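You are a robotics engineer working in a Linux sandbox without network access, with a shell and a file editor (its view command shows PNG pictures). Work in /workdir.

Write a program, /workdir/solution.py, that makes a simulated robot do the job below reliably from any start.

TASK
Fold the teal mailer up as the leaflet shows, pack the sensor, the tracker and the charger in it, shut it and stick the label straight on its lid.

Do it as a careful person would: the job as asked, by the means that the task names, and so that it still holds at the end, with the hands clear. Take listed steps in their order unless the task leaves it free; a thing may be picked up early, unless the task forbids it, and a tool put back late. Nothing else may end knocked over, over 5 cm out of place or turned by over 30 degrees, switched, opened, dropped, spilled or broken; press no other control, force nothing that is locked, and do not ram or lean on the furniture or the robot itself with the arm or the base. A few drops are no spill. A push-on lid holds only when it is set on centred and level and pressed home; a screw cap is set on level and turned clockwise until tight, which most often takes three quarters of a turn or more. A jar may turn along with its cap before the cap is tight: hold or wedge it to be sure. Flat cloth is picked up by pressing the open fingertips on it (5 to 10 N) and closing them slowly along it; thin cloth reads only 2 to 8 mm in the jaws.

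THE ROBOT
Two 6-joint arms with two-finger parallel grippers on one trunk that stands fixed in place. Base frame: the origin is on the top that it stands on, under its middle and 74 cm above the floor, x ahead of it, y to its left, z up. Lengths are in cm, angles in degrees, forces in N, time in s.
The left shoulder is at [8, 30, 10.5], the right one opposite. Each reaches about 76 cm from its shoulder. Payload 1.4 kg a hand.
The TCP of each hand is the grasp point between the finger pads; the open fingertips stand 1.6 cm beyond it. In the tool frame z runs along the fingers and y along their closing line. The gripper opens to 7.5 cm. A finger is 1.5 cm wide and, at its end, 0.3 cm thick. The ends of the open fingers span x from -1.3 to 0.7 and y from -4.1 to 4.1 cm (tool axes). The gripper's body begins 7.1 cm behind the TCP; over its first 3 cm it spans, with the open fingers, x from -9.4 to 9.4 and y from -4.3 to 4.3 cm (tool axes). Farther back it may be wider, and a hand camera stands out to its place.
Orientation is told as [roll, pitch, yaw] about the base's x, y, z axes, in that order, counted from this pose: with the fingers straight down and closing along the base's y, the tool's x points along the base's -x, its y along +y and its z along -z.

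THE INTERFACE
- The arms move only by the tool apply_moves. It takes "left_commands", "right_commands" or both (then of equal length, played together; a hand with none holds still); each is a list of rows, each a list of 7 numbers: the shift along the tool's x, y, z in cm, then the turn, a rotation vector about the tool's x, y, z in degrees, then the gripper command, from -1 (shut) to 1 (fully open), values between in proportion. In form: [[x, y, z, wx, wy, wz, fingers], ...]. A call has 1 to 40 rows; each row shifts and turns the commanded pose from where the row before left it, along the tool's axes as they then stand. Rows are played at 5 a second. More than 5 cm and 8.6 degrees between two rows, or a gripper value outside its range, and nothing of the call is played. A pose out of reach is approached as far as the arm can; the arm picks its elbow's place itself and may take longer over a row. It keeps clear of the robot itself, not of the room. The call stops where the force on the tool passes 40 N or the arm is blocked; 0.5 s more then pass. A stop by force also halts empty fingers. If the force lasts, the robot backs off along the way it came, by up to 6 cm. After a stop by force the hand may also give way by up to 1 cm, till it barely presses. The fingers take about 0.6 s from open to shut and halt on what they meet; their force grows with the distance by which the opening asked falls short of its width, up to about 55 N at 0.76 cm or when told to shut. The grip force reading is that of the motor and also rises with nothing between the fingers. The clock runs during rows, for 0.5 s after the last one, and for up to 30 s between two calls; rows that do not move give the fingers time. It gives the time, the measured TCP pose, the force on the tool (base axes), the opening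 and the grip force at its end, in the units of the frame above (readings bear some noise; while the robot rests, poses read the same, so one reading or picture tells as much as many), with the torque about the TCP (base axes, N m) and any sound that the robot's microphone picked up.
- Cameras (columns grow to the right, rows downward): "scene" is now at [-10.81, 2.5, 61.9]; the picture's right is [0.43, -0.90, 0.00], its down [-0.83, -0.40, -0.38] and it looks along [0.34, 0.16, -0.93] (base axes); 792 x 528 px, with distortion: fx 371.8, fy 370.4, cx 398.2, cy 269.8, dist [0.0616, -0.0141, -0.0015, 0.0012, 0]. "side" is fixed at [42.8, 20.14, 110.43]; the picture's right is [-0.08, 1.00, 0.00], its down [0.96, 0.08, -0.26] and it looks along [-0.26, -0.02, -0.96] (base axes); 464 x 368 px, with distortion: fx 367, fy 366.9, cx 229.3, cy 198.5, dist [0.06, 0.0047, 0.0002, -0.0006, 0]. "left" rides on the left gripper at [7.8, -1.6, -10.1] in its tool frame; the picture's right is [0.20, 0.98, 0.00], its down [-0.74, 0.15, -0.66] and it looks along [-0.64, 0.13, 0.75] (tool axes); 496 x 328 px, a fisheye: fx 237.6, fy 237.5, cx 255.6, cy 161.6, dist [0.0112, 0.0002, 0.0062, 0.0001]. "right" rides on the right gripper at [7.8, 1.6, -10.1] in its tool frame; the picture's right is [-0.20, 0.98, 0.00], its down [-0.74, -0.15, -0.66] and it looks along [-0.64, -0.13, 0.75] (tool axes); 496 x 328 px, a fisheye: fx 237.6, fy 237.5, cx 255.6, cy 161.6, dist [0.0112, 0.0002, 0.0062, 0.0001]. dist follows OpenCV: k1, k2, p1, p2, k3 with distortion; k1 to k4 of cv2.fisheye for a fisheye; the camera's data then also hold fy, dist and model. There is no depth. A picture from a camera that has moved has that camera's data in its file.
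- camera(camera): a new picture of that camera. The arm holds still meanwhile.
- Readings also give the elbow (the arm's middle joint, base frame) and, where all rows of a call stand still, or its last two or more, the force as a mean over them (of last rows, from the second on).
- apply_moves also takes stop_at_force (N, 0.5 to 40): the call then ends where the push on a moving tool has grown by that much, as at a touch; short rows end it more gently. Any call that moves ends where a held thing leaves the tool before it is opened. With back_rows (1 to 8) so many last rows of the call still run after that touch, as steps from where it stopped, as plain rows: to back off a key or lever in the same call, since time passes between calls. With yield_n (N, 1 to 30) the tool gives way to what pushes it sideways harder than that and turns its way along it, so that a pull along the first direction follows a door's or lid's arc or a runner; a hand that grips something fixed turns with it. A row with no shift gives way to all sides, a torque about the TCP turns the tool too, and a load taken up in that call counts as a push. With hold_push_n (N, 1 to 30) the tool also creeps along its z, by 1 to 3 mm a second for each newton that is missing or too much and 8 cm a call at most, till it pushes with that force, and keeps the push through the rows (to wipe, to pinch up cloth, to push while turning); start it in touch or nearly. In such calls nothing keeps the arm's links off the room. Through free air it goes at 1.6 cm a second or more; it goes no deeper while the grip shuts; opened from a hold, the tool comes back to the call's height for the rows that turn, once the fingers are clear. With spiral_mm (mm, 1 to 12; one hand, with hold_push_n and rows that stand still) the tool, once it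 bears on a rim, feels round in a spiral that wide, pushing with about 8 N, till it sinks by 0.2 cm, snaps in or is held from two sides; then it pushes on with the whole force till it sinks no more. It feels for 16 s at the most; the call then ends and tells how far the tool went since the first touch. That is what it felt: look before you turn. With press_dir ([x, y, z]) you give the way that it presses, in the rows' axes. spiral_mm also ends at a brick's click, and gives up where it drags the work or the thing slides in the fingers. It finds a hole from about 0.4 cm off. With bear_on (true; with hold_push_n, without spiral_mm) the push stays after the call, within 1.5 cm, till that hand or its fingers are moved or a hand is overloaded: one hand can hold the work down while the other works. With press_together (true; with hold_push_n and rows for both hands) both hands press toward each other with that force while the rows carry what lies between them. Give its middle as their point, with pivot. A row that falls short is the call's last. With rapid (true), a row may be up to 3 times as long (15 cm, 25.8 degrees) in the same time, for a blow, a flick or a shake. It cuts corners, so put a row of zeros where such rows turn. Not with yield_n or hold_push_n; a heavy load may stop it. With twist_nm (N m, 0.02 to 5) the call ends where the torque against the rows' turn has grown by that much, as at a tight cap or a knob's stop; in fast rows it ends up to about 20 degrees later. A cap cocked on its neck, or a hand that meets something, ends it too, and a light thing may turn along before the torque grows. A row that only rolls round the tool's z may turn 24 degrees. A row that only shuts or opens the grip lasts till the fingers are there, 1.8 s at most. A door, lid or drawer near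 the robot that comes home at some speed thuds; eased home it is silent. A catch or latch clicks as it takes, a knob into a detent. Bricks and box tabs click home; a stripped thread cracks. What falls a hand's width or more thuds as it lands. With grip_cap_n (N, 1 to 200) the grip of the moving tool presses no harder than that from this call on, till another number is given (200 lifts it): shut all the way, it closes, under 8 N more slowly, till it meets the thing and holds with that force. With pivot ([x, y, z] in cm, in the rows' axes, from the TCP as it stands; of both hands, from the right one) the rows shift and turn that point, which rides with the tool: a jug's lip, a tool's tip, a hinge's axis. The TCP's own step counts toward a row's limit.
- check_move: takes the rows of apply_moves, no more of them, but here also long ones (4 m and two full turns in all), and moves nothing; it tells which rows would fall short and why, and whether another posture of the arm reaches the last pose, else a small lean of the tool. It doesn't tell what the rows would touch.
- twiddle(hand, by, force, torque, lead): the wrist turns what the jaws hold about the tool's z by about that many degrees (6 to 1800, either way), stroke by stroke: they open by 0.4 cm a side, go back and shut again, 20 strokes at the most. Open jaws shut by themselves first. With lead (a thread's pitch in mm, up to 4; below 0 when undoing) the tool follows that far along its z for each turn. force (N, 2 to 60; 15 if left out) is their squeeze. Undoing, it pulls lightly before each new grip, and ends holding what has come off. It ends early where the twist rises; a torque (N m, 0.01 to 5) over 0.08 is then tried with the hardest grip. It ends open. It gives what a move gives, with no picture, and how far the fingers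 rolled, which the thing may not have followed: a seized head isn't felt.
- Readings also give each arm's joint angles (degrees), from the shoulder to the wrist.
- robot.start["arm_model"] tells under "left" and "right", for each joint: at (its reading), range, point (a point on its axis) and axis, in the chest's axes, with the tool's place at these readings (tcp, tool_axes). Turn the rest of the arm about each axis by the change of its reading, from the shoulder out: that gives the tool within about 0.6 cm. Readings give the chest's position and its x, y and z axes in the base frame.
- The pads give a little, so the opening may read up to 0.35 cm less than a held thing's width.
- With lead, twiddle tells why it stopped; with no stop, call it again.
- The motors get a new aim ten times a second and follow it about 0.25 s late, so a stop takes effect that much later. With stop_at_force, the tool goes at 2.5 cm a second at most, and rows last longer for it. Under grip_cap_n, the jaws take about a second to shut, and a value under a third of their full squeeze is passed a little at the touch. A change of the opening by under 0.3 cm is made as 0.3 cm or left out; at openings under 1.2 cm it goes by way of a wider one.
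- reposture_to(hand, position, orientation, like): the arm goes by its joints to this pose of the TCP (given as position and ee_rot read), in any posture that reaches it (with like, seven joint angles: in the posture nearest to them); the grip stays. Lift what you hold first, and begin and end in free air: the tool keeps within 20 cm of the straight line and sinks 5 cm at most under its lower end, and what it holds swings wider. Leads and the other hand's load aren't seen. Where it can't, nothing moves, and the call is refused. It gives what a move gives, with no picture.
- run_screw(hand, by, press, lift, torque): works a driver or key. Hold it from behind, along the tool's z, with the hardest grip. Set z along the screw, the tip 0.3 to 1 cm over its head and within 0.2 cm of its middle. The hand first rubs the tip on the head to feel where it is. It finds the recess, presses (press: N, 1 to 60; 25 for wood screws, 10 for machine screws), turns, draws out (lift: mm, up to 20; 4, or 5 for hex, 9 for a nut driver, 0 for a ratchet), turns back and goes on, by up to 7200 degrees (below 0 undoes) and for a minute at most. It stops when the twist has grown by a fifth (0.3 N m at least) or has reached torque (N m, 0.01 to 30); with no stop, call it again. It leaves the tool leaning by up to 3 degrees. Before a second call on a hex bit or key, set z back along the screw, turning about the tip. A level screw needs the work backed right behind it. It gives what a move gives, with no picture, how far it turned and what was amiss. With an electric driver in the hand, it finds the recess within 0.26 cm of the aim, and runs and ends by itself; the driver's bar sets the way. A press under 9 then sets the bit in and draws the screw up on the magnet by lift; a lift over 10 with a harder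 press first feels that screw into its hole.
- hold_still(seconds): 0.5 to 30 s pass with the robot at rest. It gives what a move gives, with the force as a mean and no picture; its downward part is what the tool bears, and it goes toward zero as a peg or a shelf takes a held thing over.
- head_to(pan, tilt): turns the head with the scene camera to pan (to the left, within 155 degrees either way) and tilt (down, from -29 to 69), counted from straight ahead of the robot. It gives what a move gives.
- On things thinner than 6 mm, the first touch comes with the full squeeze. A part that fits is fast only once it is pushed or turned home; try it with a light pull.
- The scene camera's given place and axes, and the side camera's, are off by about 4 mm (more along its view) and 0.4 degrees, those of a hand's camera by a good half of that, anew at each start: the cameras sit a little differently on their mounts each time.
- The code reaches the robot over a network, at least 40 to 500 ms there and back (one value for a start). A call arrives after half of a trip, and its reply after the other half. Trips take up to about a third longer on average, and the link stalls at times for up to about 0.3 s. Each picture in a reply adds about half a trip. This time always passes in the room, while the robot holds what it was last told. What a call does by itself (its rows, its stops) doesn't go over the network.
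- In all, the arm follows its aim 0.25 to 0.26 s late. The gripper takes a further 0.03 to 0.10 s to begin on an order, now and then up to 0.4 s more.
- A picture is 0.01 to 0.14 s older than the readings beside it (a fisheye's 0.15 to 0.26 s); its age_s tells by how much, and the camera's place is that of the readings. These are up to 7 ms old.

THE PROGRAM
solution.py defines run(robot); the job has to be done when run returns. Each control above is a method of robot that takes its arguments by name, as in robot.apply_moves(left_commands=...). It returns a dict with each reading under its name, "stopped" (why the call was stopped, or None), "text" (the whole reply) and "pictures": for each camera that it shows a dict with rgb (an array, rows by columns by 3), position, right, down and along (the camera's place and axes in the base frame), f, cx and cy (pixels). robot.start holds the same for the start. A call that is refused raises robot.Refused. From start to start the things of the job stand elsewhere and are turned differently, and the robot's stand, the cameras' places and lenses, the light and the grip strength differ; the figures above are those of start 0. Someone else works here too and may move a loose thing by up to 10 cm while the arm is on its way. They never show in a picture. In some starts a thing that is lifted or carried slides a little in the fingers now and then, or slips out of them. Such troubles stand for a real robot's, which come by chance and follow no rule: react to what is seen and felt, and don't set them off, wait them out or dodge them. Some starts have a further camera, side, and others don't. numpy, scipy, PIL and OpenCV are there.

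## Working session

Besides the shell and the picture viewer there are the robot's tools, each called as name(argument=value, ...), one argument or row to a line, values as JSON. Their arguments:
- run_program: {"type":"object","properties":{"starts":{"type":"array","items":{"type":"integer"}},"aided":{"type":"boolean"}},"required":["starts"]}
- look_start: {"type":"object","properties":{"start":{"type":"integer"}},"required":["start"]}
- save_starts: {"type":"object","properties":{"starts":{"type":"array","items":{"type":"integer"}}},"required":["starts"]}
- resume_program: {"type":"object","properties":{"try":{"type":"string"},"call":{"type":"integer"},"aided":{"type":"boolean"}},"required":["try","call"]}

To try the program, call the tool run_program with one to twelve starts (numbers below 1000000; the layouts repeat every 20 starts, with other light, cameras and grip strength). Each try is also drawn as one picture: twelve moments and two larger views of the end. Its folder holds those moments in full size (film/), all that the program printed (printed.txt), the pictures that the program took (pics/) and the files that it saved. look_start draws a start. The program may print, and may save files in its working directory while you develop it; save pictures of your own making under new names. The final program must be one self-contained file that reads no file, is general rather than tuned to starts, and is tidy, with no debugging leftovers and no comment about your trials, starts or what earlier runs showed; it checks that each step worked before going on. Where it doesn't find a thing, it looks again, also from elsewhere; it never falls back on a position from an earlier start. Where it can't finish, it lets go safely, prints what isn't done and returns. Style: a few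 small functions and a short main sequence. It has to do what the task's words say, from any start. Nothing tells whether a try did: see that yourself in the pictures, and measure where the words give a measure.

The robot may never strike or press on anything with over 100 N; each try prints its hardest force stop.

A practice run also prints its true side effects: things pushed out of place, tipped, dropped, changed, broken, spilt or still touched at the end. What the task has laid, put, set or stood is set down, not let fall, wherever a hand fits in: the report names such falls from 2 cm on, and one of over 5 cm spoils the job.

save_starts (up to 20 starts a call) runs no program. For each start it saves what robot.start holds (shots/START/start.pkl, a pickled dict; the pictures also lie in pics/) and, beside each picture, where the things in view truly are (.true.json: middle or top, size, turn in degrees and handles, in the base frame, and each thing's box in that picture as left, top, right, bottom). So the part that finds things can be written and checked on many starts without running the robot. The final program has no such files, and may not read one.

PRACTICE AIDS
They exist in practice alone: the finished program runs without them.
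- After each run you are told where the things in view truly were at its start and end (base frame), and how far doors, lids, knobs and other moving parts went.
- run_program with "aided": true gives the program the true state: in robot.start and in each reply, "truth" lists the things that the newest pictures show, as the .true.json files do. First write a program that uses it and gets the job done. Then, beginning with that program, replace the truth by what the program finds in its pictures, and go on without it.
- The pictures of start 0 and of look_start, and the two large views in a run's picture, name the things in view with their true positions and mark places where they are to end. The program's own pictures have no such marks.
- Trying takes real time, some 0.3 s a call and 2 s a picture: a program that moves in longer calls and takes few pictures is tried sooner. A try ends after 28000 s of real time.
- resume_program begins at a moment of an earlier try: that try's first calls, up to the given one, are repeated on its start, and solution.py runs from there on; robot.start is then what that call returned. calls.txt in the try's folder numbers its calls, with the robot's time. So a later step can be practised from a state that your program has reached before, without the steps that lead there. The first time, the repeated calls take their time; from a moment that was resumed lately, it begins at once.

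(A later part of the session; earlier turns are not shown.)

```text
truly, at the start (base frame, cm): teal mailer middle [24.6, 16.6, 0.2], turned 85.0 degrees; sensor middle [26.8, -14.4, 0.9], turned 126.0 degrees; teal mailer inside top [24.2, 16.7, 0.3], turned 85.0 degrees; tracker middle [16.7, -15.7, 0.9], turned 87.0 degrees; charger middle [7.0, -9.6, 0.9], turned 128.0 degrees; label middle [-0.7, 49.0, 7.5], turned 57.0 degrees; teal mailer right front ear middle [34.4, 27.8, 0.2], turned to -0.0 degrees (shut 90.0, open 0.0); teal mailer right outer wall middle [25.8, 29.6, 0.2], turned to -0.0 degrees (shut 90.0, open 0.0); teal mailer right wall top middle [26.2, 33.0, 0.2], turned to 0.0 degrees (shut 90.0, open 0.0); teal mailer front wall middle [33.3, 15.8, 0.2], turned to -0.0 degrees (shut 90.0, open 0.0); teal mailer right inner wall middle [26.5, 36.5, 0.2], turned to 0.0 degrees (shut 90.0, open 0.0); teal mailer right back ear middle [17.1, 29.4, 0.2], turned to 0.0 degrees (shut 90.0, open 0.0); teal mailer left front ear middle [32.1, 3.9, 0.2], turned to -0.0 degrees (shut 90.0, open 0.0); teal mailer back wall middle [15.8, 17.5, 0.2], turned to -0.0 degrees (shut 90.0, open 0.0); teal mailer left outer wall middle [23.4, 3.7, 0.2], turned to -0.0 degrees (shut 90.0, open 0.0); teal mailer left inner wall middle [22.7, -3.2, 0.2], turned to 0.0 degrees (shut 90.0, open 0.0)
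truly, at the end (base frame, cm): teal mailer middle [26.1, -5.7, 0.2], turned 6.0 degrees; sensor middle [31.0, -4.3, 1.2], turned -82.0 degrees; teal mailer inside top [26.0, -5.3, 0.3], turned 6.0 degrees; charger middle [20.5, -5.5, 1.2], turned 96.0 degrees; label middle [26.9, -5.8, 6.4], turned -175.0 degrees; teal mailer front wall middle [26.7, -11.3, 3.3], turned to 89.5 degrees (shut 90.0, open 0.0); teal mailer tuck flap middle [26.7, -11.0, 3.2], turned to 88.1 degrees (shut 90.0, open 0.0); teal mailer right front ear middle [35.9, -7.8, 3.2], turned to 89.5 degrees (shut 90.0, open 0.0); teal mailer lid middle [26.1, -5.6, 6.2], turned to 91.5 degrees (shut 90.0, open 0.0); teal mailer right wall top middle [35.6, -4.6, 6.5], turned to 88.6 degrees (shut 90.0, open 0.0); teal mailer left front ear middle [17.0, -9.9, 3.2], turned to 89.5 degrees (shut 90.0, open 0.0); teal mailer right lid wing middle [34.7, -4.6, 3.9], turned to 90.6 degrees (shut 90.0, open 0.0); teal mailer right inner wall middle [35.2, -4.7, 3.4], turned to 90.7 degrees (shut 90.0, open 0.0); teal mailer right outer wall middle [35.9, -4.6, 3.3], turned to 89.6 degrees (shut 90.0, open 0.0); teal mailer left wall top middle [16.6, -6.8, 6.5], turned to 89.3 degrees (shut 90.0, open 0.0); teal mailer left lid wing middle [17.4, -6.6, 3.9], turned to 89.1 degrees (shut 90.0, open 0.0)
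truly, parts that move: teal mailer right front ear turns from 90 (shut) to 0 (open) degrees: -0 at the start, -75.4 to 156.8 on the way, 89.5 at the end; teal mailer right outer wall turns from 90 (shut) to 0 (open) degrees: -0 at the start, -0.4 to 90.5 on the way, 89.6 at the end; teal mailer right wall top turns from 90 (shut) to 0 (open) degrees: 0 at the start, 0 to 98.9 on the way, 88.6 at the end; teal mailer front wall turns from 90 (shut) to 0 (open) degrees: -0 at the start, -0 to 160.2 on the way, 89.5 at the end; teal mailer right inner wall turns from 90 (shut) to 0 (open) degrees: 0 at the start, 0 to 93.5 on the way, 90.7 at the end; teal mailer right back ear turns from 90 (shut) to 0 (open) degrees: 0 at the start, -76.3 to 157.5 on the way, 89.5 at the end; teal mailer left front ear turns from 90 (shut) to 0 (open) degrees: -0 at the start, -75.4 to 156.1 on the way, 89.5 at the end; teal mailer back wall turns from 90 (shut) to 0 (open) degrees: -0 at the start, -0 to 160.4 on the way, 90.9 at the end

start 97: the program ran to its end; ended at 1162 s after 551 calls; force stops 0; side effects: none; picture: runs/057_start97/film.png
truly, at the start (base frame, cm): teal mailer middle [21.2, 16.1, 0.2], turned 100.0 degrees; sensor middle [28.4, -13.7, 0.9], turned 85.0 degrees; teal mailer inside top [20.8, 16.0, 0.3], turned 100.0 degrees; tracker middle [12.0, -10.0, 0.9], turned 80.0 degrees; charger middle [4.0, -14.8, 0.9], turned 74.0 degrees; label middle [9.1, 49.6, 7.5], turned 72.0 degrees; teal mailer right front ear middle [27.6, 29.4, 0.2], turned to -0.0 degrees (shut 90.0, open 0.0); teal mailer front wall middle [29.8, 17.6, 0.2], turned to 0.0 degrees (shut 90.0, open 0.0); teal mailer right outer wall middle [18.9, 28.9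, 0.2], turned to -0.0 degrees (shut 90.0, open 0.0); teal mailer right wall top middle [18.3, 32.3, 0.2], turned to 0.0 degrees (shut 90.0, open 0.0); teal mailer right inner wall middle [17.7, 35.7, 0.2], turned to 0.0 degrees (shut 90.0, open 0.0); teal mailer left front ear middle [31.8, 5.8, 0.2], turned to -0.0 degrees (shut 90.0, open 0.0); teal mailer right back ear middle [10.5, 26.3, 0.2], turned to 0.0 degrees (shut 90.0, open 0.0); teal mailer left inner wall middle [24.7, -3.5, 0.2], turned to 0.0 degrees (shut 90.0, open 0.0); teal mailer left outer wall middle [23.5, 3.3, 0.2], turned to -0.0 degrees (shut 90.0, open 0.0); teal mailer back wall middle [12.5, 14.5, 0.2], turned to -0.0 degrees (shut 90.0, open 0.0)
truly, at the end (base frame, cm): teal mailer middle [25.9, -5.7, 0.2], turned 35.0 degrees; sensor middle [29.8, -1.9, 1.2], turned 125.0 degrees; teal mailer inside top [25.7, -5.4, 0.3], turned 35.0 degrees; charger middle [21.3, -8.7, 1.2], turned 125.0 degrees; label middle [27.4, -4.9, 6.4], turned -145.0 degrees; teal mailer left front ear middle [20.0, -13.8, 3.2], turned to 89.5 degrees (shut 90.0, open 0.0); teal mailer front wall middle [29.2, -10.3, 3.3], turned to 89.5 degrees (shut 90.0, open 0.0); teal mailer tuck flap middle [29.1, -10.1, 3.2], turned to 88.1 degrees (shut 90.0, open 0.0); teal mailer left wall top middle [18.2, -11.2, 6.5], turned to 87.0 degrees (shut 90.0, open 0.0); teal mailer left lid wing middle [18.8, -10.6, 3.9], turned to 90.3 degrees (shut 90.0, open 0.0); teal mailer left outer wall middle [17.9, -11.4, 3.3], turned to 89.6 degrees (shut 90.0, open 0.0); teal mailer left inner wall middle [18.5, -11.0, 3.4], turned to 92.4 degrees (shut 90.0, open 0.0); teal mailer lid middle [25.9, -5.6, 6.2], turned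 to 91.5 degrees (shut 90.0, open 0.0); teal mailer left back ear middle [16.4, -8.7, 3.1], turned to 89.5 degrees (shut 90.0, open 0.0); teal mailer right front ear middle [35.5, -2.8, 3.2], turned to 89.5 degrees (shut 90.0, open 0.0); teal mailer right back ear middle [31.9, 2.3, 3.1], turned to 89.5 degrees (shut 90.0, open 0.0)
truly, parts that move: teal mailer right front ear turns from 90 (shut) to 0 (open) degrees: -0 at the start, -65.7 to 156.3 on the way, 89.5 at the end; teal mailer front wall turns from 90 (shut) to 0 (open) degrees: 0 at the start, 0 to 157.1 on the way, 89.5 at the end; teal mailer right outer wall turns from 90 (shut) to 0 (open) degrees: -0 at the start, -0.5 to 90.5 on the way, 89.6 at the end; teal mailer right wall top turns from 90 (shut) to 0 (open) degrees: 0 at the start, 0 to 98.9 on the way, 87.5 at the end; teal mailer right inner wall turns from 90 (shut) to 0 (open) degrees: 0 at the start, 0 to 104 on the way, 91.8 at the end; teal mailer left front ear turns from 90 (shut) to 0 (open) degrees: -0 at the start, -65.7 to 156.7 on the way, 89.5 at the end; teal mailer right back ear turns from 90 (shut) to 0 (open) degrees: 0 at the start, -77.4 to 157.5 on the way, 89.5 at the end; teal mailer left inner wall turns from 90 (shut) to 0 (open) degrees: 0 at the start, 0 to 96 on the way, 92.4 at the end

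start 98: the program ran to its end; ended at 1288 s after 523 calls; force stops 0; side effects: none; picture: runs/057_start98/film.png
truly, at the start (base frame, cm): teal mailer middle [21.7, 17.7, 0.2], turned 119.0 degrees; sensor middle [27.8, -10.9, 0.9], turned 96.0 degrees; teal mailer inside top [21.4, 17.5, 0.3], turned 119.0 degrees; tracker middle [20.3, -13.6, 0.9], turned 99.0 degrees; charger middle [3.3, -13.9, 0.9], turned 69.0 degrees; label middle [19.6, 56.1, 7.5], turned 70.0 degrees; teal mailer front wall middle [29.4, 21.9, 0.2], turned to 0.0 degrees (shut 90.0, open 0.0); teal mailer right front ear middle [23.6, 32.4, 0.2], turned to -0.0 degrees (shut 90.0, open 0.0); teal mailer left front ear middle [35.1, 11.3, 0.2], turned to -0.0 degrees (shut 90.0, open 0.0); teal mailer right outer wall middle [15.5, 29.1, 0.2], turned to -0.0 degrees (shut 90.0, open 0.0); teal mailer left outer wall middle [28.0, 6.3, 0.2], turned to -0.0 degrees (shut 90.0, open 0.0); teal mailer left wall top middle [29.6, 3.2, 0.2], turned to 0.0 degrees (shut 90.0, open 0.0); teal mailer left inner wall middle [31.3, 0.2, 0.2], turned to 0.0 degrees (shut 90.0, open 0.0); teal mailer back wall middle [14.0, 13.5, 0.2], turned to -0.0 degrees (shut 90.0, open 0.0); teal mailer right back ear middle [8.4, 24.1, 0.2], turned to 0.0 degrees (shut 90.0, open 0.0); teal mailer left back ear middle [19.9, 3.0, 0.2], turned to 0.0 degrees (shut 90.0, open 0.0)
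truly, at the end (base frame, cm): teal mailer middle [25.1, -5.1, 0.2], turned 37.0 degrees; sensor middle [28.7, -1.5, 1.2], turned -53.0 degrees; teal mailer inside top [24.9, -4.8, 0.3], turned 37.0 degrees; charger middle [19.9, -7.9, 1.2], turned 128.0 degrees; label middle [26.4, -4.1, 6.4], turned -143.0 degrees; teal mailer left front ear middle [19.5, -13.4, 3.2], turned to 89.5 degrees (shut 90.0, open 0.0); teal mailer front wall middle [28.6, -9.6, 3.3], turned to 89.5 degrees (shut 90.0, open 0.0); teal mailer tuck flap middle [28.4, -9.4, 3.2], turned to 88.1 degrees (shut 90.0, open 0.0); teal mailer left wall top middle [17.6, -10.8, 6.5], turned to 89.5 degrees (shut 90.0, open 0.0); teal mailer left lid wing middle [18.1, -10.3, 3.9], turned to 89.1 degrees (shut 90.0, open 0.0); teal mailer left outer wall middle [17.3, -11.0, 3.3], turned to 89.6 degrees (shut 90.0, open 0.0); teal mailer left inner wall middle [17.9, -10.6, 3.4], turned to 89.9 degrees (shut 90.0, open 0.0); teal mailer lid middle [25.1, -5.0, 6.2], turned to 91.5 degrees (shut 90.0, open 0.0); label feeder middle [15.8, 57.5, 3.8], turned 70.0 degrees; teal mailer right back ear middle [30.8, 3.1, 3.1], turned to 89.5 degrees (shut 90.0, open 0.0); teal mailer left back ear middle [15.7, -8.4, 3.1], turned to 89.5 degrees (shut 90.0, open 0.0)
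truly, parts that move: teal mailer front wall turns from 90 (shut) to 0 (open) degrees: 0 at the start, 0 to 159.1 on the way, 89.5 at the end; teal mailer right front ear turns from 90 (shut) to 0 (open) degrees: -0 at the start, -72.1 to 156.3 on the way, 89.5 at the end; teal mailer left front ear turns from 90 (shut) to 0 (open) degrees: -0 at the start, -72.1 to 156.9 on the way, 89.5 at the end; teal mailer right outer wall turns from 90 (shut) to 0 (open) degrees: -0 at the start, -0.4 to 90.5 on the way, 89.6 at the end; teal mailer left outer wall turns from 90 (shut) to 0 (open) degrees: -0 at the start, -0.1 to 90.5 on the way, 89.6 at the end; teal mailer left wall top turns from 90 (shut) to 0 (open) degrees: 0 at the start, 0 to 99.2 on the way, 89.5 at the end; teal mailer left inner wall turns from 90 (shut) to 0 (open) degrees: 0 at the start, 0 to 99.6 on the way, 89.9 at the end; teal mailer back wall turns from 90 (shut) to 0 (open) degrees: -0 at the start, -0.1 to 160.2 on the way, 90.9 at the end

start 99: the program ran to its end; ended at 1301 s after 511 calls; force stops 0; side effects: none; picture: runs/057_start99/film.png
truly, at the start (base frame, cm): teal mailer middle [21.4, 17.8, 0.2], turned 63.0 degrees; sensor middle [22.4, -6.0, 0.9], turned 99.0 degrees; teal mailer inside top [21.0, 17.9, 0.3], turned 63.0 degrees; tracker middle [24.0, -15.1, 0.9], turned 115.0 degrees; charger middle [7.7, -10.0, 0.9], turned 86.0 degrees; label middle [8.6, 51.9, 7.5], turned 65.0 degrees; teal mailer right front ear middle [34.5, 24.6, 0.2], turned to -0.0 degrees (shut 90.0, open 0.0); teal mailer right inner wall middle [30.4, 35.5, 0.2], turned to 0.0 degrees (shut 90.0, open 0.0); teal mailer right wall top middle [28.8, 32.5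, 0.2], turned to 0.0 degrees (shut 90.0, open 0.0); teal mailer right outer wall middle [27.2, 29.4, 0.2], turned to -0.0 degrees (shut 90.0, open 0.0); teal mailer front wall middle [29.2, 13.8, 0.2], turned to 0.0 degrees (shut 90.0, open 0.0); teal mailer right back ear middle [19.1, 32.4, 0.2], turned to 0.0 degrees (shut 90.0, open 0.0); teal mailer back wall middle [13.5, 21.7, 0.2], turned to -0.0 degrees (shut 90.0, open 0.0); teal mailer right lid wing middle [10.8, 35.5, 0.2], turned to 0.0 degrees (shut 90.0, open 0.0); teal mailer left front ear middle [23.7, 3.2, 0.2], turned to -0.0 degrees (shut 90.0, open 0.0); teal mailer left outer wall middle [15.5, 6.2, 0.2], turned to -0.0 degrees (shut 90.0, open 0.0)
truly, at the end (base frame, cm): teal mailer middle [28.6, -10.5, 0.2], turned 38.0 degrees; sensor middle [31.0, -6.9, 1.2], turned -51.0 degrees; teal mailer inside top [28.3, -10.2, 0.3], turned 38.0 degrees; tracker middle [26.6, -10.1, 1.2], turned 127.0 degrees; charger middle [22.6, -13.2, 1.2], turned 125.0 degrees; label middle [8.6, 51.9, 7.5], turned 65.0 degrees; teal mailer tuck flap middle [31.8, -14.7, 5.7], turned to 99.8 degrees (shut 90.0, open 0.0); teal mailer left front ear middle [23.0, -18.8, 3.2], turned to 89.5 degrees (shut 90.0, open 0.0); teal mailer front wall middle [32.0, -15.0, 3.3], turned to 90.0 degrees (shut 90.0, open 0.0); teal mailer left wall top middle [21.0, -16.3, 6.5], turned to 87.9 degrees (shut 90.0, open 0.0); teal mailer left lid wing middle [21.9, -16.1, 5.2], turned to 88.9 degrees (shut 90.0, open 0.0); teal mailer left outer wall middle [20.8, -16.5, 3.3], turned to 89.6 degrees (shut 90.0, open 0.0); teal mailer left inner wall middle [21.3, -16.1, 3.4], turned to 91.5 degrees (shut 90.0, open 0.0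); teal mailer lid middle [28.5, -10.4, 7.5], turned to 77.9 degrees (shut 90.0, open 0.0); teal mailer left back ear middle [19.2, -13.9, 3.1], turned to 89.5 degrees (shut 90.0, open 0.0); teal mailer right front ear middle [38.0, -7.2, 3.2], turned to 89.5 degrees (shut 90.0, open 0.0)
truly, parts that move: teal mailer right front ear turns from 90 (shut) to 0 (open) degrees: -0 at the start, -74.3 to 156.8 on the way, 89.5 at the end; teal mailer right inner wall turns from 90 (shut) to 0 (open) degrees: 0 at the start, 0 to 97.9 on the way, 93.5 at the end; teal mailer right wall top turns from 90 (shut) to 0 (open) degrees: 0 at the start, 0 to 98.7 on the way, 85.8 at the end; teal mailer right outer wall turns from 90 (shut) to 0 (open) degrees: -0 at the start, -0.4 to 90.5 on the way, 89.6 at the end; teal mailer front wall turns from 90 (shut) to 0 (open) degrees: 0 at the start, 0 to 159.8 on the way, 90 at the end; teal mailer right back ear turns from 90 (shut) to 0 (open) degrees: 0 at the start, -75 to 157.5 on the way, 89.5 at the end; teal mailer back wall turns from 90 (shut) to 0 (open) degrees: -0 at the start, -0.2 to 160 on the way, 91.1 at the end; teal mailer right lid wing turns from 90 (shut) to 0 (open) degrees: 0 at the start, -1.4 to 152.7 on the way, 91 at the end

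start 107: the program ran to its end; ended at 1131 s after 509 calls; force stops 0; side effects: none; picture: runs/057_start107/film.png
truly, at the start (base frame, cm): teal mailer middle [17.1, 16.6, 0.2], turned 87.0 degrees; sensor middle [26.5, -7.6, 0.9], turned 92.0 degrees; teal mailer inside top [16.7, 16.6, 0.3], turned 87.0 degrees; tracker middle [15.0, -15.1, 0.9], turned 79.0 degrees; charger middle [0.7, -12.3, 0.9], turned 131.0 degrees; label middle [10.2, 59.8, 7.5], turned 126.0 degrees; teal mailer right front ear middle [26.5, 28.0, 0.2], turned to -0.0 degrees (shut 90.0, open 0.0); teal mailer front wall middle [25.9, 16.0, 0.2], turned to 0.0 degrees (shut 90.0, open 0.0); teal mailer right outer wall middle [17.9, 29.5, 0.2], turned to -0.0 degrees (shut 90.0, open 0.0); teal mailer right wall top middle [18.1, 33.0, 0.2], turned to 0.0 degrees (shut 90.0, open 0.0); teal mailer right inner wall middle [18.3, 36.4, 0.2], turned to 0.0 degrees (shut 90.0, open 0.0); teal mailer left front ear middle [25.1, 4.1, 0.2], turned to -0.0 degrees (shut 90.0, open 0.0); teal mailer right back ear middle [9.2, 29.0, 0.2], turned to 0.0 degrees (shut 90.0, open 0.0); teal mailer back wall middle [8.3, 17.1, 0.2], turned to -0.0 degrees (shut 90.0, open 0.0); teal mailer left outer wall middle [16.4, 3.6, 0.2], turned to -0.0 degrees (shut 90.0, open 0.0); teal mailer left inner wall middle [16.0, -3.3, 0.2], turned to 0.0 degrees (shut 90.0, open 0.0)
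truly, at the end (base frame, cm): teal mailer middle [25.4, -5.2, 0.2], turned 37.0 degrees; sensor middle [29.0, -1.6, 1.2], turned -53.0 degrees; teal mailer inside top [25.2, -4.8, 0.3], turned 37.0 degrees; charger middle [20.0, -7.6, 1.2], turned 127.0 degrees; label middle [26.1, -4.0, 6.4], turned -145.0 degrees; teal mailer left front ear middle [19.7, -13.4, 3.2], turned to 89.5 degrees (shut 90.0, open 0.0); teal mailer front wall middle [28.8, -9.7, 3.3], turned to 89.4 degrees (shut 90.0, open 0.0); teal mailer tuck flap middle [28.6, -9.5, 3.2], turned to 88.1 degrees (shut 90.0, open 0.0); teal mailer left wall top middle [17.8, -10.8, 6.5], turned to 86.0 degrees (shut 90.0, open 0.0); teal mailer left lid wing middle [18.3, -10.3, 3.9], turned to 89.1 degrees (shut 90.0, open 0.0); teal mailer left outer wall middle [17.5, -11.0, 3.3], turned to 89.6 degrees (shut 90.0, open 0.0); teal mailer left inner wall middle [18.1, -10.6, 3.4], turned to 93.3 degrees (shut 90.0, open 0.0); teal mailer lid middle [25.4, -5.1, 6.2], turned to 91.5 degrees (shut 90.0, open 0.0); teal mailer left back ear middle [15.9, -8.3, 3.1], turned to 89.5 degrees (shut 90.0, open 0.0); teal mailer right back ear middle [31.2, 3.0, 3.1], turned to 89.5 degrees (shut 90.0, open 0.0); teal mailer right front ear middle [34.9, -2.0, 3.2], turned to 89.5 degrees (shut 90.0, open 0.0)
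truly, parts that move: teal mailer right front ear turns from 90 (shut) to 0 (open) degrees: -0 at the start, -77.6 to 156.2 on the way, 89.5 at the end; teal mailer front wall turns from 90 (shut) to 0 (open) degrees: 0 at the start, 0 to 160.8 on the way, 89.4 at the end; teal mailer right outer wall turns from 90 (shut) to 0 (open) degrees: -0 at the start, -0.4 to 90.5 on the way, 89.6 at the end; teal mailer right wall top turns from 90 (shut) to 0 (open) degrees: 0 at the start, 0 to 98.4 on the way, 84.8 at the end; teal mailer right inner wall turns from 90 (shut) to 0 (open) degrees: 0 at the start, 0 to 110.2 on the way, 94.6 at the end; teal mailer left front ear turns from 90 (shut) to 0 (open) degrees: -0 at the start, -77.6 to 156.2 on the way, 89.5 at the end; teal mailer right back ear turns from 90 (shut) to 0 (open) degrees: 0 at the start, -76.6 to 157.1 on the way, 89.5 at the end; teal mailer back wall turns from 90 (shut) to 0 (open) degrees: -0 at the start, -0 to 160.5 on the way, 90.9 at the end

start 108: the program ran to its end; ended at 1230 s after 494 calls; force stops 0; side effects: none; picture: runs/057_start108/film.png
truly, at the start (base frame, cm): teal mailer middle [24.9, 21.1, 0.2], turned 95.0 degrees; sensor middle [23.3, -8.0, 0.9], turned 101.0 degrees; teal mailer inside top [24.5, 21.0, 0.3], turned 95.0 degrees; tracker middle [14.2, -15.3, 0.9], turned 48.0 degrees; charger middle [13.4, -0.5, 0.9], turned 131.0 degrees; label middle [3.2, 50.4, 7.5], turned 85.0 degrees; teal mailer right front ear middle [32.5, 33.8, 0.2], turned to -0.0 degrees (shut 90.0, open 0.0); teal mailer front wall middle [33.7, 21.8, 0.2], turned to -0.0 degrees (shut 90.0, open 0.0); teal mailer right outer wall middle [23.8, 34.0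, 0.2], turned to -0.0 degrees (shut 90.0, open 0.0); teal mailer right wall top middle [23.5, 37.5, 0.2], turned to 0.0 degrees (shut 90.0, open 0.0); teal mailer left front ear middle [34.6, 9.9, 0.2], turned to -0.0 degrees (shut 90.0, open 0.0); teal mailer right inner wall middle [23.2, 40.9, 0.2], turned to 0.0 degrees (shut 90.0, open 0.0); teal mailer right back ear middle [15.3, 32.3, 0.2], turned to 0.0 degrees (shut 90.0, open 0.0); teal mailer left outer wall middle [26.1, 8.1, 0.2], turned to -0.0 degrees (shut 90.0, open 0.0); teal mailer back wall middle [16.1, 20.3, 0.2], turned to -0.0 degrees (shut 90.0, open 0.0); teal mailer left wall top middle [26.4, 4.7, 0.2], turned to 0.0 degrees (shut 90.0, open 0.0)
truly, at the end (base frame, cm): teal mailer middle [25.6, -5.7, 0.2], turned 35.0 degrees; sensor middle [29.6, -2.0, 1.2], turned -55.0 degrees; teal mailer inside top [25.4, -5.4, 0.3], turned 35.0 degrees; charger middle [20.5, -7.9, 1.2], turned 123.0 degrees; label middle [27.1, -4.3, 6.4], turned -146.0 degrees; teal mailer front wall middle [28.9, -10.3, 3.3], turned to 89.5 degrees (shut 90.0, open 0.0); teal mailer left front ear middle [19.7, -13.8, 3.2], turned to 89.5 degrees (shut 90.0, open 0.0); teal mailer tuck flap middle [28.7, -10.1, 3.2], turned to 88.1 degrees (shut 90.0, open 0.0); teal mailer left wall top middle [17.9, -11.2, 6.5], turned to 87.1 degrees (shut 90.0, open 0.0); teal mailer left lid wing middle [18.5, -10.6, 3.9], turned to 91.4 degrees (shut 90.0, open 0.0); teal mailer left outer wall middle [17.6, -11.4, 3.3], turned to 89.6 degrees (shut 90.0, open 0.0); teal mailer left inner wall middle [18.2, -11.0, 3.4], turned to 92.2 degrees (shut 90.0, open 0.0); teal mailer lid middle [25.6, -5.6, 6.2], turned to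 91.5 degrees (shut 90.0, open 0.0); teal mailer left back ear middle [16.1, -8.6, 3.1], turned to 89.5 degrees (shut 90.0, open 0.0); teal mailer right front ear middle [35.2, -2.8, 3.2], turned to 89.5 degrees (shut 90.0, open 0.0); teal mailer right back ear middle [31.6, 2.3, 3.1], turned to 89.5 degrees (shut 90.0, open 0.0)
truly, parts that move: teal mailer right front ear turns from 90 (shut) to 0 (open) degrees: -0 at the start, -73.7 to 156.7 on the way, 89.5 at the end; teal mailer front wall turns from 90 (shut) to 0 (open) degrees: -0 at the start, -0 to 159.6 on the way, 89.5 at the end; teal mailer right outer wall turns from 90 (shut) to 0 (open) degrees: -0 at the start, -0.4 to 90.5 on the way, 89.6 at the end; teal mailer right wall top turns from 90 (shut) to 0 (open) degrees: 0 at the start, -0.1 to 98.5 on the way, 85.5 at the end; teal mailer left front ear turns from 90 (shut) to 0 (open) degrees: -0 at the start, -73.7 to 157.3 on the way, 89.5 at the end; teal mailer right inner wall turns from 90 (shut) to 0 (open) degrees: 0 at the start, 0 to 99.5 on the way, 93.8 at the end; teal mailer right back ear turns from 90 (shut) to 0 (open) degrees: 0 at the start, -75.1 to 157.2 on the way, 89.5 at the end; teal mailer left outer wall turns from 90 (shut) to 0 (open) degrees: -0 at the start, -0.1 to 90.5 on the way, 89.6 at the end
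```

```bash
cd /workdir; ls runs | tail -15; grep -E 'AGAIN|STUCK|ALL DONE|CRASH|Starting|REFUSED|SLOW' runs/057_start*/log.txt | cut -c1-200; echo; grep -c . /tmp/mc2.txt; grep STUCK /tmp/mc2.txt | head
```

```text
056_start87
056_start88
056_start89
057_start107
057_start108
057_start90
057_start91
057_start92
057_start93
057_start94
057_start95
057_start96
057_start97
057_start98
057_start99
runs/057_start107/log.txt:  AGAIN 2 the charger lies in the way
runs/057_start107/log.txt:ALL DONE
runs/057_start108/log.txt:ALL DONE
runs/057_start90/log.txt:  AGAIN 2 the charger lies in the way
runs/057_start90/log.txt:Starting this step again: the mailer has been moved.
runs/057_start90/log.txt:  AGAIN 2 a side wall has not locked
runs/057_start90/log.txt:ALL DONE
runs/057_start91/log.txt:  AGAIN 2 the tracker lies in the way
runs/057_start91/log.txt:  AGAIN 2 the charger lies in the way
runs/057_start91/log.txt:Starting this step again: the charger is not in the fingers.
runs/057_start91/log.txt:  AGAIN 3 the charger lies in the way
runs/057_start91/log.txt:ALL DONE
runs/057_start92/log.txt:  AGAIN 2 the tracker lies in the way
runs/057_start92/log.txt:  AGAIN 2 the charger lies in the way
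runs/057_start92/log.txt:  AGAIN 2 the mailer could not be put in place
runs/057_start92/log.txt:Starting this step again: the sensor had to be turned first.
runs/057_start92/log.txt:  AGAIN 2 the sensor is not in the mailer
runs/057_start92/log.txt:ALL DONE
runs/057_start93/log.txt:  AGAIN 2 the charger lies in the way
runs/057_start93/log.txt:  AGAIN 2 the blank would not slide to the table's edge
runs/057_start93/log.txt:ALL DONE
runs/057_start94/log.txt:  AGAIN 2 the charger lies in the way
runs/057_start94/log.txt:ALL DONE
runs/057_start95/log.txt:  AGAIN 2 the charger lies in the way
runs/057_start95/log.txt:  AGAIN 2 the blank would not slide to the table's edge
runs/057_start95/log.txt:ALL DONE
runs/057_start96/log.txt:  AGAIN 2 the charger lies in the way
runs/057_start96/log.txt:ALL DONE
runs/057_start97/log.txt:Starting this step again: the sensor is not in the fingers.
runs/057_start97/log.txt:  AGAIN 2 the sensor lies in the way
runs/057_start97/log.txt:  AGAIN 2 the charger lies in the way
runs/057_start97/log.txt:Starting this step again: the charger is not in the fingers.
runs/057_start97/log.txt:  AGAIN 3 the charger lies in the way
runs/057_start97/log.txt:  AGAIN 2 the blank would not slide to the table's edge
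runs/057_start97/log.txt:ALL DONE
runs/057_start98/log.txt:  AGAIN 2 the charger lies in the way
runs/057_start98/log.txt:  AGAIN 2 the blank would not slide to the table's edge
runs/057_start98/log.txt:  AGAIN 2 the mailer could not be put in place
runs/057_start98/log.txt:ALL DONE
runs/057_start99/log.txt:  AGAIN 2 the charger lies in the way
runs/057_start99/log.txt:  AGAIN 2 the blank would not slide to the table's edge
runs/057_start99/log.txt:  AGAIN 2 the lid does not stay shut
runs/057_start99/log.txt:  AGAIN 3 the lid does not stay shut
runs/057_start99/log.txt:STUCK Stuck('the lid does not stay shut') 511

288
```

```bash
cd /workdir; cat dev/lid.py; sed -n '/== 6.3/,$p' runs/057_start99/log.txt | cut -c1-220 | head -150
```

```text
from steps import *


def on_lid(opened, s, v, d=0.0):
    """A point s from the hinge and d under the lid, which stands open by that angle."""
    return np.array([-5.65, v, 6.45]) + s * way(0, -opened) + d * way(0, 90 - opened)


def fold_wing(job, side):
    """Hold the box by its front wall and crease one of the lid's wings."""
    place_box(job, 6, 0, -45 * side)
    box, (worker, holder), opened = job.box.on(side), job.arms[::side], 90 - job.folds["lid"]

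    def grip(angle):
        along, out = way(0, -opened), turn(way(0, -opened), -angle) @ Y
        return box.aim(on_lid(opened, 6.0, 8.65) + 3.3 * out, pointing(-along - 0.8 * out, -out))

    start = job.folds.get(("wing", side), 0)
    pinch(job, holder, box.aim((5.65, -4.5, 4.0), hand(90, 48)), 5, 6 * Z)
    pinch(job, worker, grip(start), 6 if start < 30 else 3.5, -5 * grip(start).R[:, 2])
    job.folds["wing", side] = 90
    crease(job, worker, grip, (start, 152, 92))
    loose = grip(92).but(gap=2.5)
    job.move({worker: [loose, loose, loose.but(by=box.axes @ (3.5 * way(0, 90 - opened)) - 2.5 * loose.R[:, 2])]})
    job.lift(holder, gap=4, by=6)


def fold_tuck(job):
    """Crease the tuck flap at the lid's end."""
    place_box(job, 6, 0, -45)
    box, arm, opened, start = job.box, job.right, 90 - job.folds["lid"], job.folds.get("tuck", 0)

    def grip(angle):
        out = way(0, angle - opened)
        return box.aim(on_lid(opened, 11.05, 3) + 3.6 * out, pointing(Y - out, -Y))

    pinch(job, arm, grip(start), 5, box.axes @ (5 * way(0, start - opened)))
    job.folds["tuck"] = 72
    crease(job, arm, grip, (start, 135, 80))
    loose = grip(80).but(gap=2.5)
    job.move({arm: [loose, loose, loose.but(by=box.axes @ (5 * way(0, 80 - opened)))]})


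def fold_flaps(job):
    for side in (-1, 1):
        job.insist(lambda: fold_wing(job, side), lambda: job.folds["wing", side] > 80, "a wing of the lid does not stay in")
        job.captive.add(("wing", side))
    job.insist(lambda: fold_tuck(job), lambda: job.folds["tuck"] > 58, "the tuck flap does not stay bent")


def close_lid(job):
    """Roll the lid down with one hand while the other keeps the tuck flap bent in behind the front wall."""
    box, (pusher, guide), start = job.box, job.arms, 90 - job.folds["lid"]

    def on_top(opened, push=0.0, ahead=0.0):
        R = pointing(way(0, np.interp(opened, [30, 100], [50, 25])), -Z)
        return box.aim(on_lid(opened, 8.8, -1, -0.25), R, 6, push * way(0, 90 - opened) + ahead * X)

    def on_tuck(opened, fold, push=0.0, r=3.8, off=0.3):
        out, face = way(0, fold - opened), way(0, fold - opened - 90)
        return box.aim(on_lid(opened, 11.05, 0) + r * out + off * face, pointing(way(90 - box.yaw, 18), -Y), force=-push * face)

    if start > 20:
        hold = box.aim((4.7, -3, 6.6), pointing(way(90 - box.yaw, 20), -Y))
        job.hover({guide: hold.but(by=5 * Z), pusher: on_top(start).but(by=box.axes @ (-4 * way(0, 90 - start)))})
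        job.move({guide: [hold.but(by=1.5 * Z), hold, hold.but(force=-10 * Z)]}, 8)
        job.move({pusher: [on_top(start)] + [on_top(opened, 2.5) for opened in (115, 95, 78, 62, 50) if opened < start] + [on_top(42, 2.5, -1)]}, 8)
        local(job, box, guide, pusher); truth(job)  # DEV
        job.move({guide: [hold, hold.but(by=0.6 * Z), hold.but(by=box.axes @ (6, 0, 1)), on_tuck(42, 80, off=3)]}, 10)
        for opened, fold, r, push in ((42, 85, 3.8, 0.5), (42, 103, 3.8, 2.5), (42, 120, 3.8, 4), (35, 120, 3.7, 4), (28, 118, 3.4, 4), (20, 112, 2.8, 4)):
            job.move({pusher: on_top(opened, 3, 0.5 * push - 1), guide: on_tuck(opened, fold, push, r)}, 4)
        local(job, box, guide, pusher); truth(job)  # DEV
        job.move({guide: [guide.aim.but(force=(0, 0, 0)), on_tuck(20, 100, r=2, off=5)], pusher: on_top(18, 3, -1)})
    else:
        job.hover({pusher: on_top(start).but(by=4 * Z)})
    job.folds.update({"lid": 90, "tuck": 90})
    job.move({pusher: [on_top(8, 4), on_top(0, 6), on_top(0, 12)]}, 5, rest=2)
    local(job, box, pusher); truth(job)  # DEV
    job.wait(CREEP)
    job.lift(pusher)


def shut(job):
    job.insist(lambda: close_lid(job), lambda: job.folds["lid"] > 84 and job.folds["tuck"] > 78, "the lid does not stay shut")
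    job.folds.update({"lid": 90, "tuck": 90})
    job.captive.update(("lid", "tuck"))
== 6.3 the tracker is not in the mail call 475 t 1188.8 cpu 125
  l 477 1196.8 [18.9, 18.9, 18.9, 19.6] [ 25.6  -5.6 -54.5] err [-0.5 -0.   1.5]
    479 1204.0 r aim [ 4.7 -3.   6.6] is [ 4.6 -3.4  5.6] rot 3 F [-0. -2. 10.] w 0.0
    479 1204.0 l aim [ 0.7 -1.  12.5] is [ 0.9 -1.1 12.2] rot 1 F [-5. -0. -1.] w 5.98
    T 480  box [ 26.1  -5.6 -56. ] z 0.2 tilt 0 lid 47 tuck 74
    487 1215.9 r aim [4.9 0.  7.4] is [ 4.7 -0.1  6.8] rot 1 F [-1. -1. -2.] w 0.0
    487 1215.9 l aim [ 2.5 -1.   9.7] is [ 2.1 -1.3  9.7] rot 1 F [-3. -1.  7.] w 5.95
    T 488  box [ 25.8  -5.3 -55. ] z 0.2 tilt 0 lid 70 tuck 119
    490 1220.1 l aim [ 3.2 -1.   6.7] is [ 3.5 -1.4  7.9] rot 2 F [-4. -3. 22.] w 5.95
    T 491  box [ 26.6  -6.5 -55. ] z 0.2 tilt 0 lid 78 tuck 100
  L 495 1240.3 [1.5] [ 26.6  -6.9 -53.9] err [-0.2 -0.1  0.1] lid 80/78 tuck 90/100
  AGAIN 2 the lid does not stay shut
  l 497 1246.4 [1.8] [ 26.7  -6.9 -54.7] err [-0.1 -0.1 -0.7]
    498 1250.0 l aim [ 3.1 -1.   6.7] is [ 3.4 -1.   8.1] rot 2 F [-4.  0. 22.] w 5.95
    T 499  box [ 27.5  -8.3 -53. ] z 0.2 tilt 0 lid 78 tuck 100
  L 503 1270.2 [1.7] [ 27.7  -8.9 -53.1] err [-0.  -0.2 -0.1] lid 81/78 tuck 90/100
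  AGAIN 3 the lid does not stay shut
  l 505 1276.3 [1.8] [ 27.6  -8.9 -52.1] err [-0.1 -0.2  0.9]
    506 1279.9 l aim [ 3.1 -1.   6.7] is [ 3.6 -1.2  8.2] rot 2 F [-5.  1. 20.] w 5.95
    T 507  box [ 28.5 -10.3 -52. ] z 0.2 tilt 0 lid 78 tuck 100
  L 511 1299.9 [1.5] [ 28.3 -10.6 -52. ] err [-0.3 -0.1  0. ] lid 80/78 tuck 89/100
STUCK Stuck('the lid does not stay shut') 511
```

```bash
cd /workdir; ls runs/057_start99 runs/057_start99/film; ls runs/057_start99/pics | tail -20; sed -n '/== 5/,/== 6.3/p' runs/057_start99/log.txt | cut -c1-220 | head -120
```

```text
runs/057_start99:
calls.txt
ck_1_0.mark
ck_1_0.pkl
ck_1_1.mark
ck_1_1.pkl
ck_1_2.mark
ck_1_2.pkl
ck_1_3.mark
ck_1_3.pkl
ck_2_1.mark
ck_2_1.pkl
ck_2_2.mark
ck_2_2.pkl
ck_3_1.mark
ck_3_1.pkl
ck_3_2.mark
ck_3_2.pkl
ck_4_1.mark
ck_4_1.pkl
ck_4_2.mark
ck_4_2.pkl
ck_5_1.mark
ck_5_1.pkl
ck_5_2.mark
ck_5_2.pkl
ck_5_3.mark
ck_5_3.pkl
ck_6_1.mark
ck_6_1.pkl
ck_6_2.mark
ck_6_2.pkl
ck_6_3.mark
ck_6_3.pkl
film
film.png
fit_0016.jpg
fit_0035.jpg
fit_0054.jpg
fit_0066.jpg
fit_0085.jpg
fit_0090.jpg
fit_0094.jpg
fit_0096.jpg
fit_0100.jpg
fit_0102.jpg
fit_0119.jpg
fit_0122.jpg
fit_0131.jpg
fit_0133.jpg
fit_0152.jpg
fit_0155.jpg
fit_0164.jpg
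fit_0166.jpg
fit_0189.jpg
fit_0192.jpg
fit_0215.jpg
fit_0218.jpg
fit_0252.jpg
fit_0255.jpg
fit_0264.jpg
fit_0266.jpg
fit_0308.jpg
fit_0311.jpg
fit_0323.jpg
fit_0325.jpg
fit_0330.jpg
fit_0341.jpg
fit_0344.jpg
fit_0354.jpg
fit_0356.jpg
fit_0361.jpg
fit_0372.jpg
fit_0375.jpg
fit_0384.jpg
fit_0386.jpg
fit_0396.jpg
fit_0403.jpg
fit_0413.jpg
fit_0421.jpg
fit_0433.jpg
fit_0443.jpg
fit_0452.jpg
fit_0462.jpg
fit_0473.jpg
fit_0477.jpg
fit_0495.jpg
fit_0497.jpg
fit_0503.jpg
fit_0505.jpg
fit_0511.jpg
log.pkl
log.txt
pics
printed.txt
solution.py
trace.pkl

runs/057_start99/film:
00_0s.png
01_131s.png
02_337s.png
03_544s.png
04_804s.png
05_893s.png
06_1024s.png
07_1095s.png
08_1154s.png
09_1197s.png
10_1270s.png
11_1301s.png
513_side.json
513_side.png
521_side.json
521_side.png
524_side.json
524_side.png
528_scene.json
528_scene.png
530_scene.json
530_scene.png
532_side.json
532_side.png
536_scene.json
536_scene.png
538_scene.json
538_scene.png
540_side.json
540_side.png
544_scene.json
544_scene.png
== 5.1 a wing of the lid does not sta call 342 t 858.6 cpu 89
grip right 0 [ 0.    0.17 -0.98] 5 5
  l 344 866.6 [1.7] [27.1  0.1 42.4] err [-0.4 -0.4 -0.6]
    pinch 0.21
    351 881.1  r aim [31.8 -4.   3. ] err [-0.2  0.1  0.2] [0. 0. 0.] F [2. 2. 6.] w 0.21
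  L 354 887.7 [2.1] [ 27.1  -0.1 -44.3] err [-0.4 -0.1  0.7] lid -42/-44
  l 356 892.9 [1.9] [ 27.2  -0.1 -44.1] err [-0.3 -0.1  0.9]
    pinch 0.26
  l 361 904.0 [1.3] [ 26.6  -0.  -43. ] err [-0.5 -0.2  1. ]
    pinch 0.21
    365 915.7  l aim [25.   9.9 11.9] err [-0.1 -0.3 -0.1] [-1.  0.  1.] F [-0. -5.  3.] w 0.21
    T 366  box [ 27.1   0.  -44. ] z 0.2 tilt 0 lid -43 wing+ 153
     ? IK left 0.8 [42. 13. 73. 87. 91. -4.]
  L 372 940.6 [1.5] [ 26.7   0.1 -42.3] err [-0.4 -0.1  1.7] lid -41/-43 wing+ 93/91
== 5.2 a wing of the lid does not sta call 373 t 942.8 cpu 92
grip right 0 [ 0.    0.17 -0.98] 1 1
  l 375 947.4 [1.5] [ 26.7   0.1 -41.9] err [-0.4 -0.1  2.1]
    pinch 0.21
    381 957.2  r aim [31.8 -4.   3. ] err [-0.2  0.2  0. ] [0. 0. 0.] F [ 0. -0.  2.] w 0.21
  L 384 963.8 [1.6] [ 27.6   0.4 -44.5] err [-0.5 -0.1  1.5] lid -41/-43
  l 386 973.8 [7.9, 7.9, 22.6, 8.1] [ 26.9   0.5 -47.9] err [-1.2  0.  -1.9]
    pinch 0.21
    390 986.2  r aim [23.1  9.  14.5] err [ 0.2  0.2 -0.4] [-1. -1. -1.] F [-0.  2.  3.] w 0.21
    T 391  box [ 27.2   2.2 -43. ] z 0.2 tilt 0 lid -35 tuck 129
  L 396 1008.6 [2.2] [ 26.7   2.2 -43.1] err [-0.6 -0.2  0.9] lid -34/-37 tuck 70/75
== 5.3 the tuck flap does not stay be call 397 t 1010.7 cpu 96
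  F 400 label scene [  8.5  51.6 155. ] err [-0.1 -0.3 -0. ] z 7.5 tilt 0 
grip right 0 [ 0.    0.17 -0.98] 1 1
  l 403 1023.6 [3.1, 3.1, 3.1, 3.1] [ 26.7   2.3 -42.4] err [-0.6 -0.1  1.6]
    pinch 0.21
    410 1036.2  r aim [ 29.  -10.6   3. ] err [0.  0.2 0.4] [ 1. -0. -0.] F [1. 0. 2.] w 0.21
  L 413 1043.0 [2.6, 2.5, 2.6, 2.6] [ 26.   -5.4 -54.1] err [-0.4 -0.   1.9] lid -35/-37? tuck 75/75
  F 414 sensor scene [ 20.9 -33.   85.4] err [ 0.1 -0.2  1.4] z 0.9 tilt 0 
  F 417 sensor right [ 20.1 -33.2  84.3] err [-0.7 -0.4  0.3] z 0.9 tilt 0 
    419 1060.3 sensor r aim [ 20.1 -33.2   0.5] err [-0.2  0.1 -0.3] [0. 0. 0.] F [-1.  2.  4.] w 4.42
  L 421 1062.0 [1.7] [ 25.8  -5.5 -54.4] err [-0.6 -0.1  1.6] lid -35/-37? tuck 71/75
    429 1077.4 down r aim [29.8 -2.2  0.8] err [-0.4 -0.1  0.2] [0. 0. 1.] F [-0. -1.  7.] w 4.42
  L 433 1089.2 [8.7, 8.7, 8.2, 8.2] [ 25.9  -5.4 -54.1] err [-0.5 -0.   1.9] lid -35/-38? tuck 77/75
  F 434 sensor scene None true [29.0, -2.1, 1.2] -54.0 z 1.2 tilt 0 
== 6.1 the sensor is not in the maile call 435 t 1094.8 cpu 107
  F 436 charger scene [ 30.1 -28.2 178.3] err [-0.   0.1  0.3] z 0.9 tilt 0 
  F 439 charger right [ 29.  -27.7  -1.4] err [-1.1  0.6  0.6] z 0.9 tilt 0 
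    441 1106.8 charger r aim [ 29.  -27.7   0.5] err [-0.1 -0.1 -0.3] [-1.  1. -0.] F [-2. -0.  4.] w 4.32
  L 443 1108.4 [8.1, 8.1, 6.4, 6.8] [ 25.9  -5.5 -54.2] err [-0.5 -0.1  1.8] lid -35/-38? tuck 73/75?
    448 1124.5 down r aim [21.4 -8.2  0.8] err [-0.1 -0.1  0.4] [-1.  0.  0.] F [ 3. -2. 10.] w 4.32
  L 452 1134.5 [9.6, 9.6, 9.8, 9.6] [ 25.8  -5.6 -54.1] err [-0.3  0.   1.9] lid -36/-39? tuck 78/75
  F 453 charger scene None true [20.3, -7.8, 1.2] 124.0 z 1.2 tilt 0 
== 6.2 the charger is not in the mail call 454 t 1140.5 cpu 116
  F 455 tracker scene [ 30.3 -35.2  -2.8] err [ 0.4 -0.3 -1.8] z 0.9 tilt 0 
  F 458 tracker right [ 29.2 -34.4  -0.6] err [-0.7  0.5  0.4] z 0.9 tilt 0 
    460 1152.4 tracker r aim [ 29.2 -34.4   0.5] err [-0.2  0.2 -0.2] [0. 1. 0.] F [-4.  0.  4.] w 3.93
  L 462 1154.0 [7.2, 7.7, 8.9, 8.1] [ 25.6  -5.7 -54.3] err [-0.5 -0.1  1.7] lid -35/-39? tuck 71/75 (wing- 91/81)
    469 1170.9 down r aim [25.3 -5.3  0.8] err [-0.4 -0.2  0. ] [-0.  1. -0.] F [2. 0. 6.] w 3.9
  L 473 1182.8 [20.2, 20.2, 19.4, 20.1] [ 25.7  -5.6 -54.1] err [-0.4  0.   1.9] lid -35/-39? tuck 75/75
  F 474 tracker scene None true [24.4, -5.1, 1.2] 123.0 z 1.2 tilt 0 
== 6.3 the tracker is not in the mail call 475 t 1188.8 cpu 125
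```

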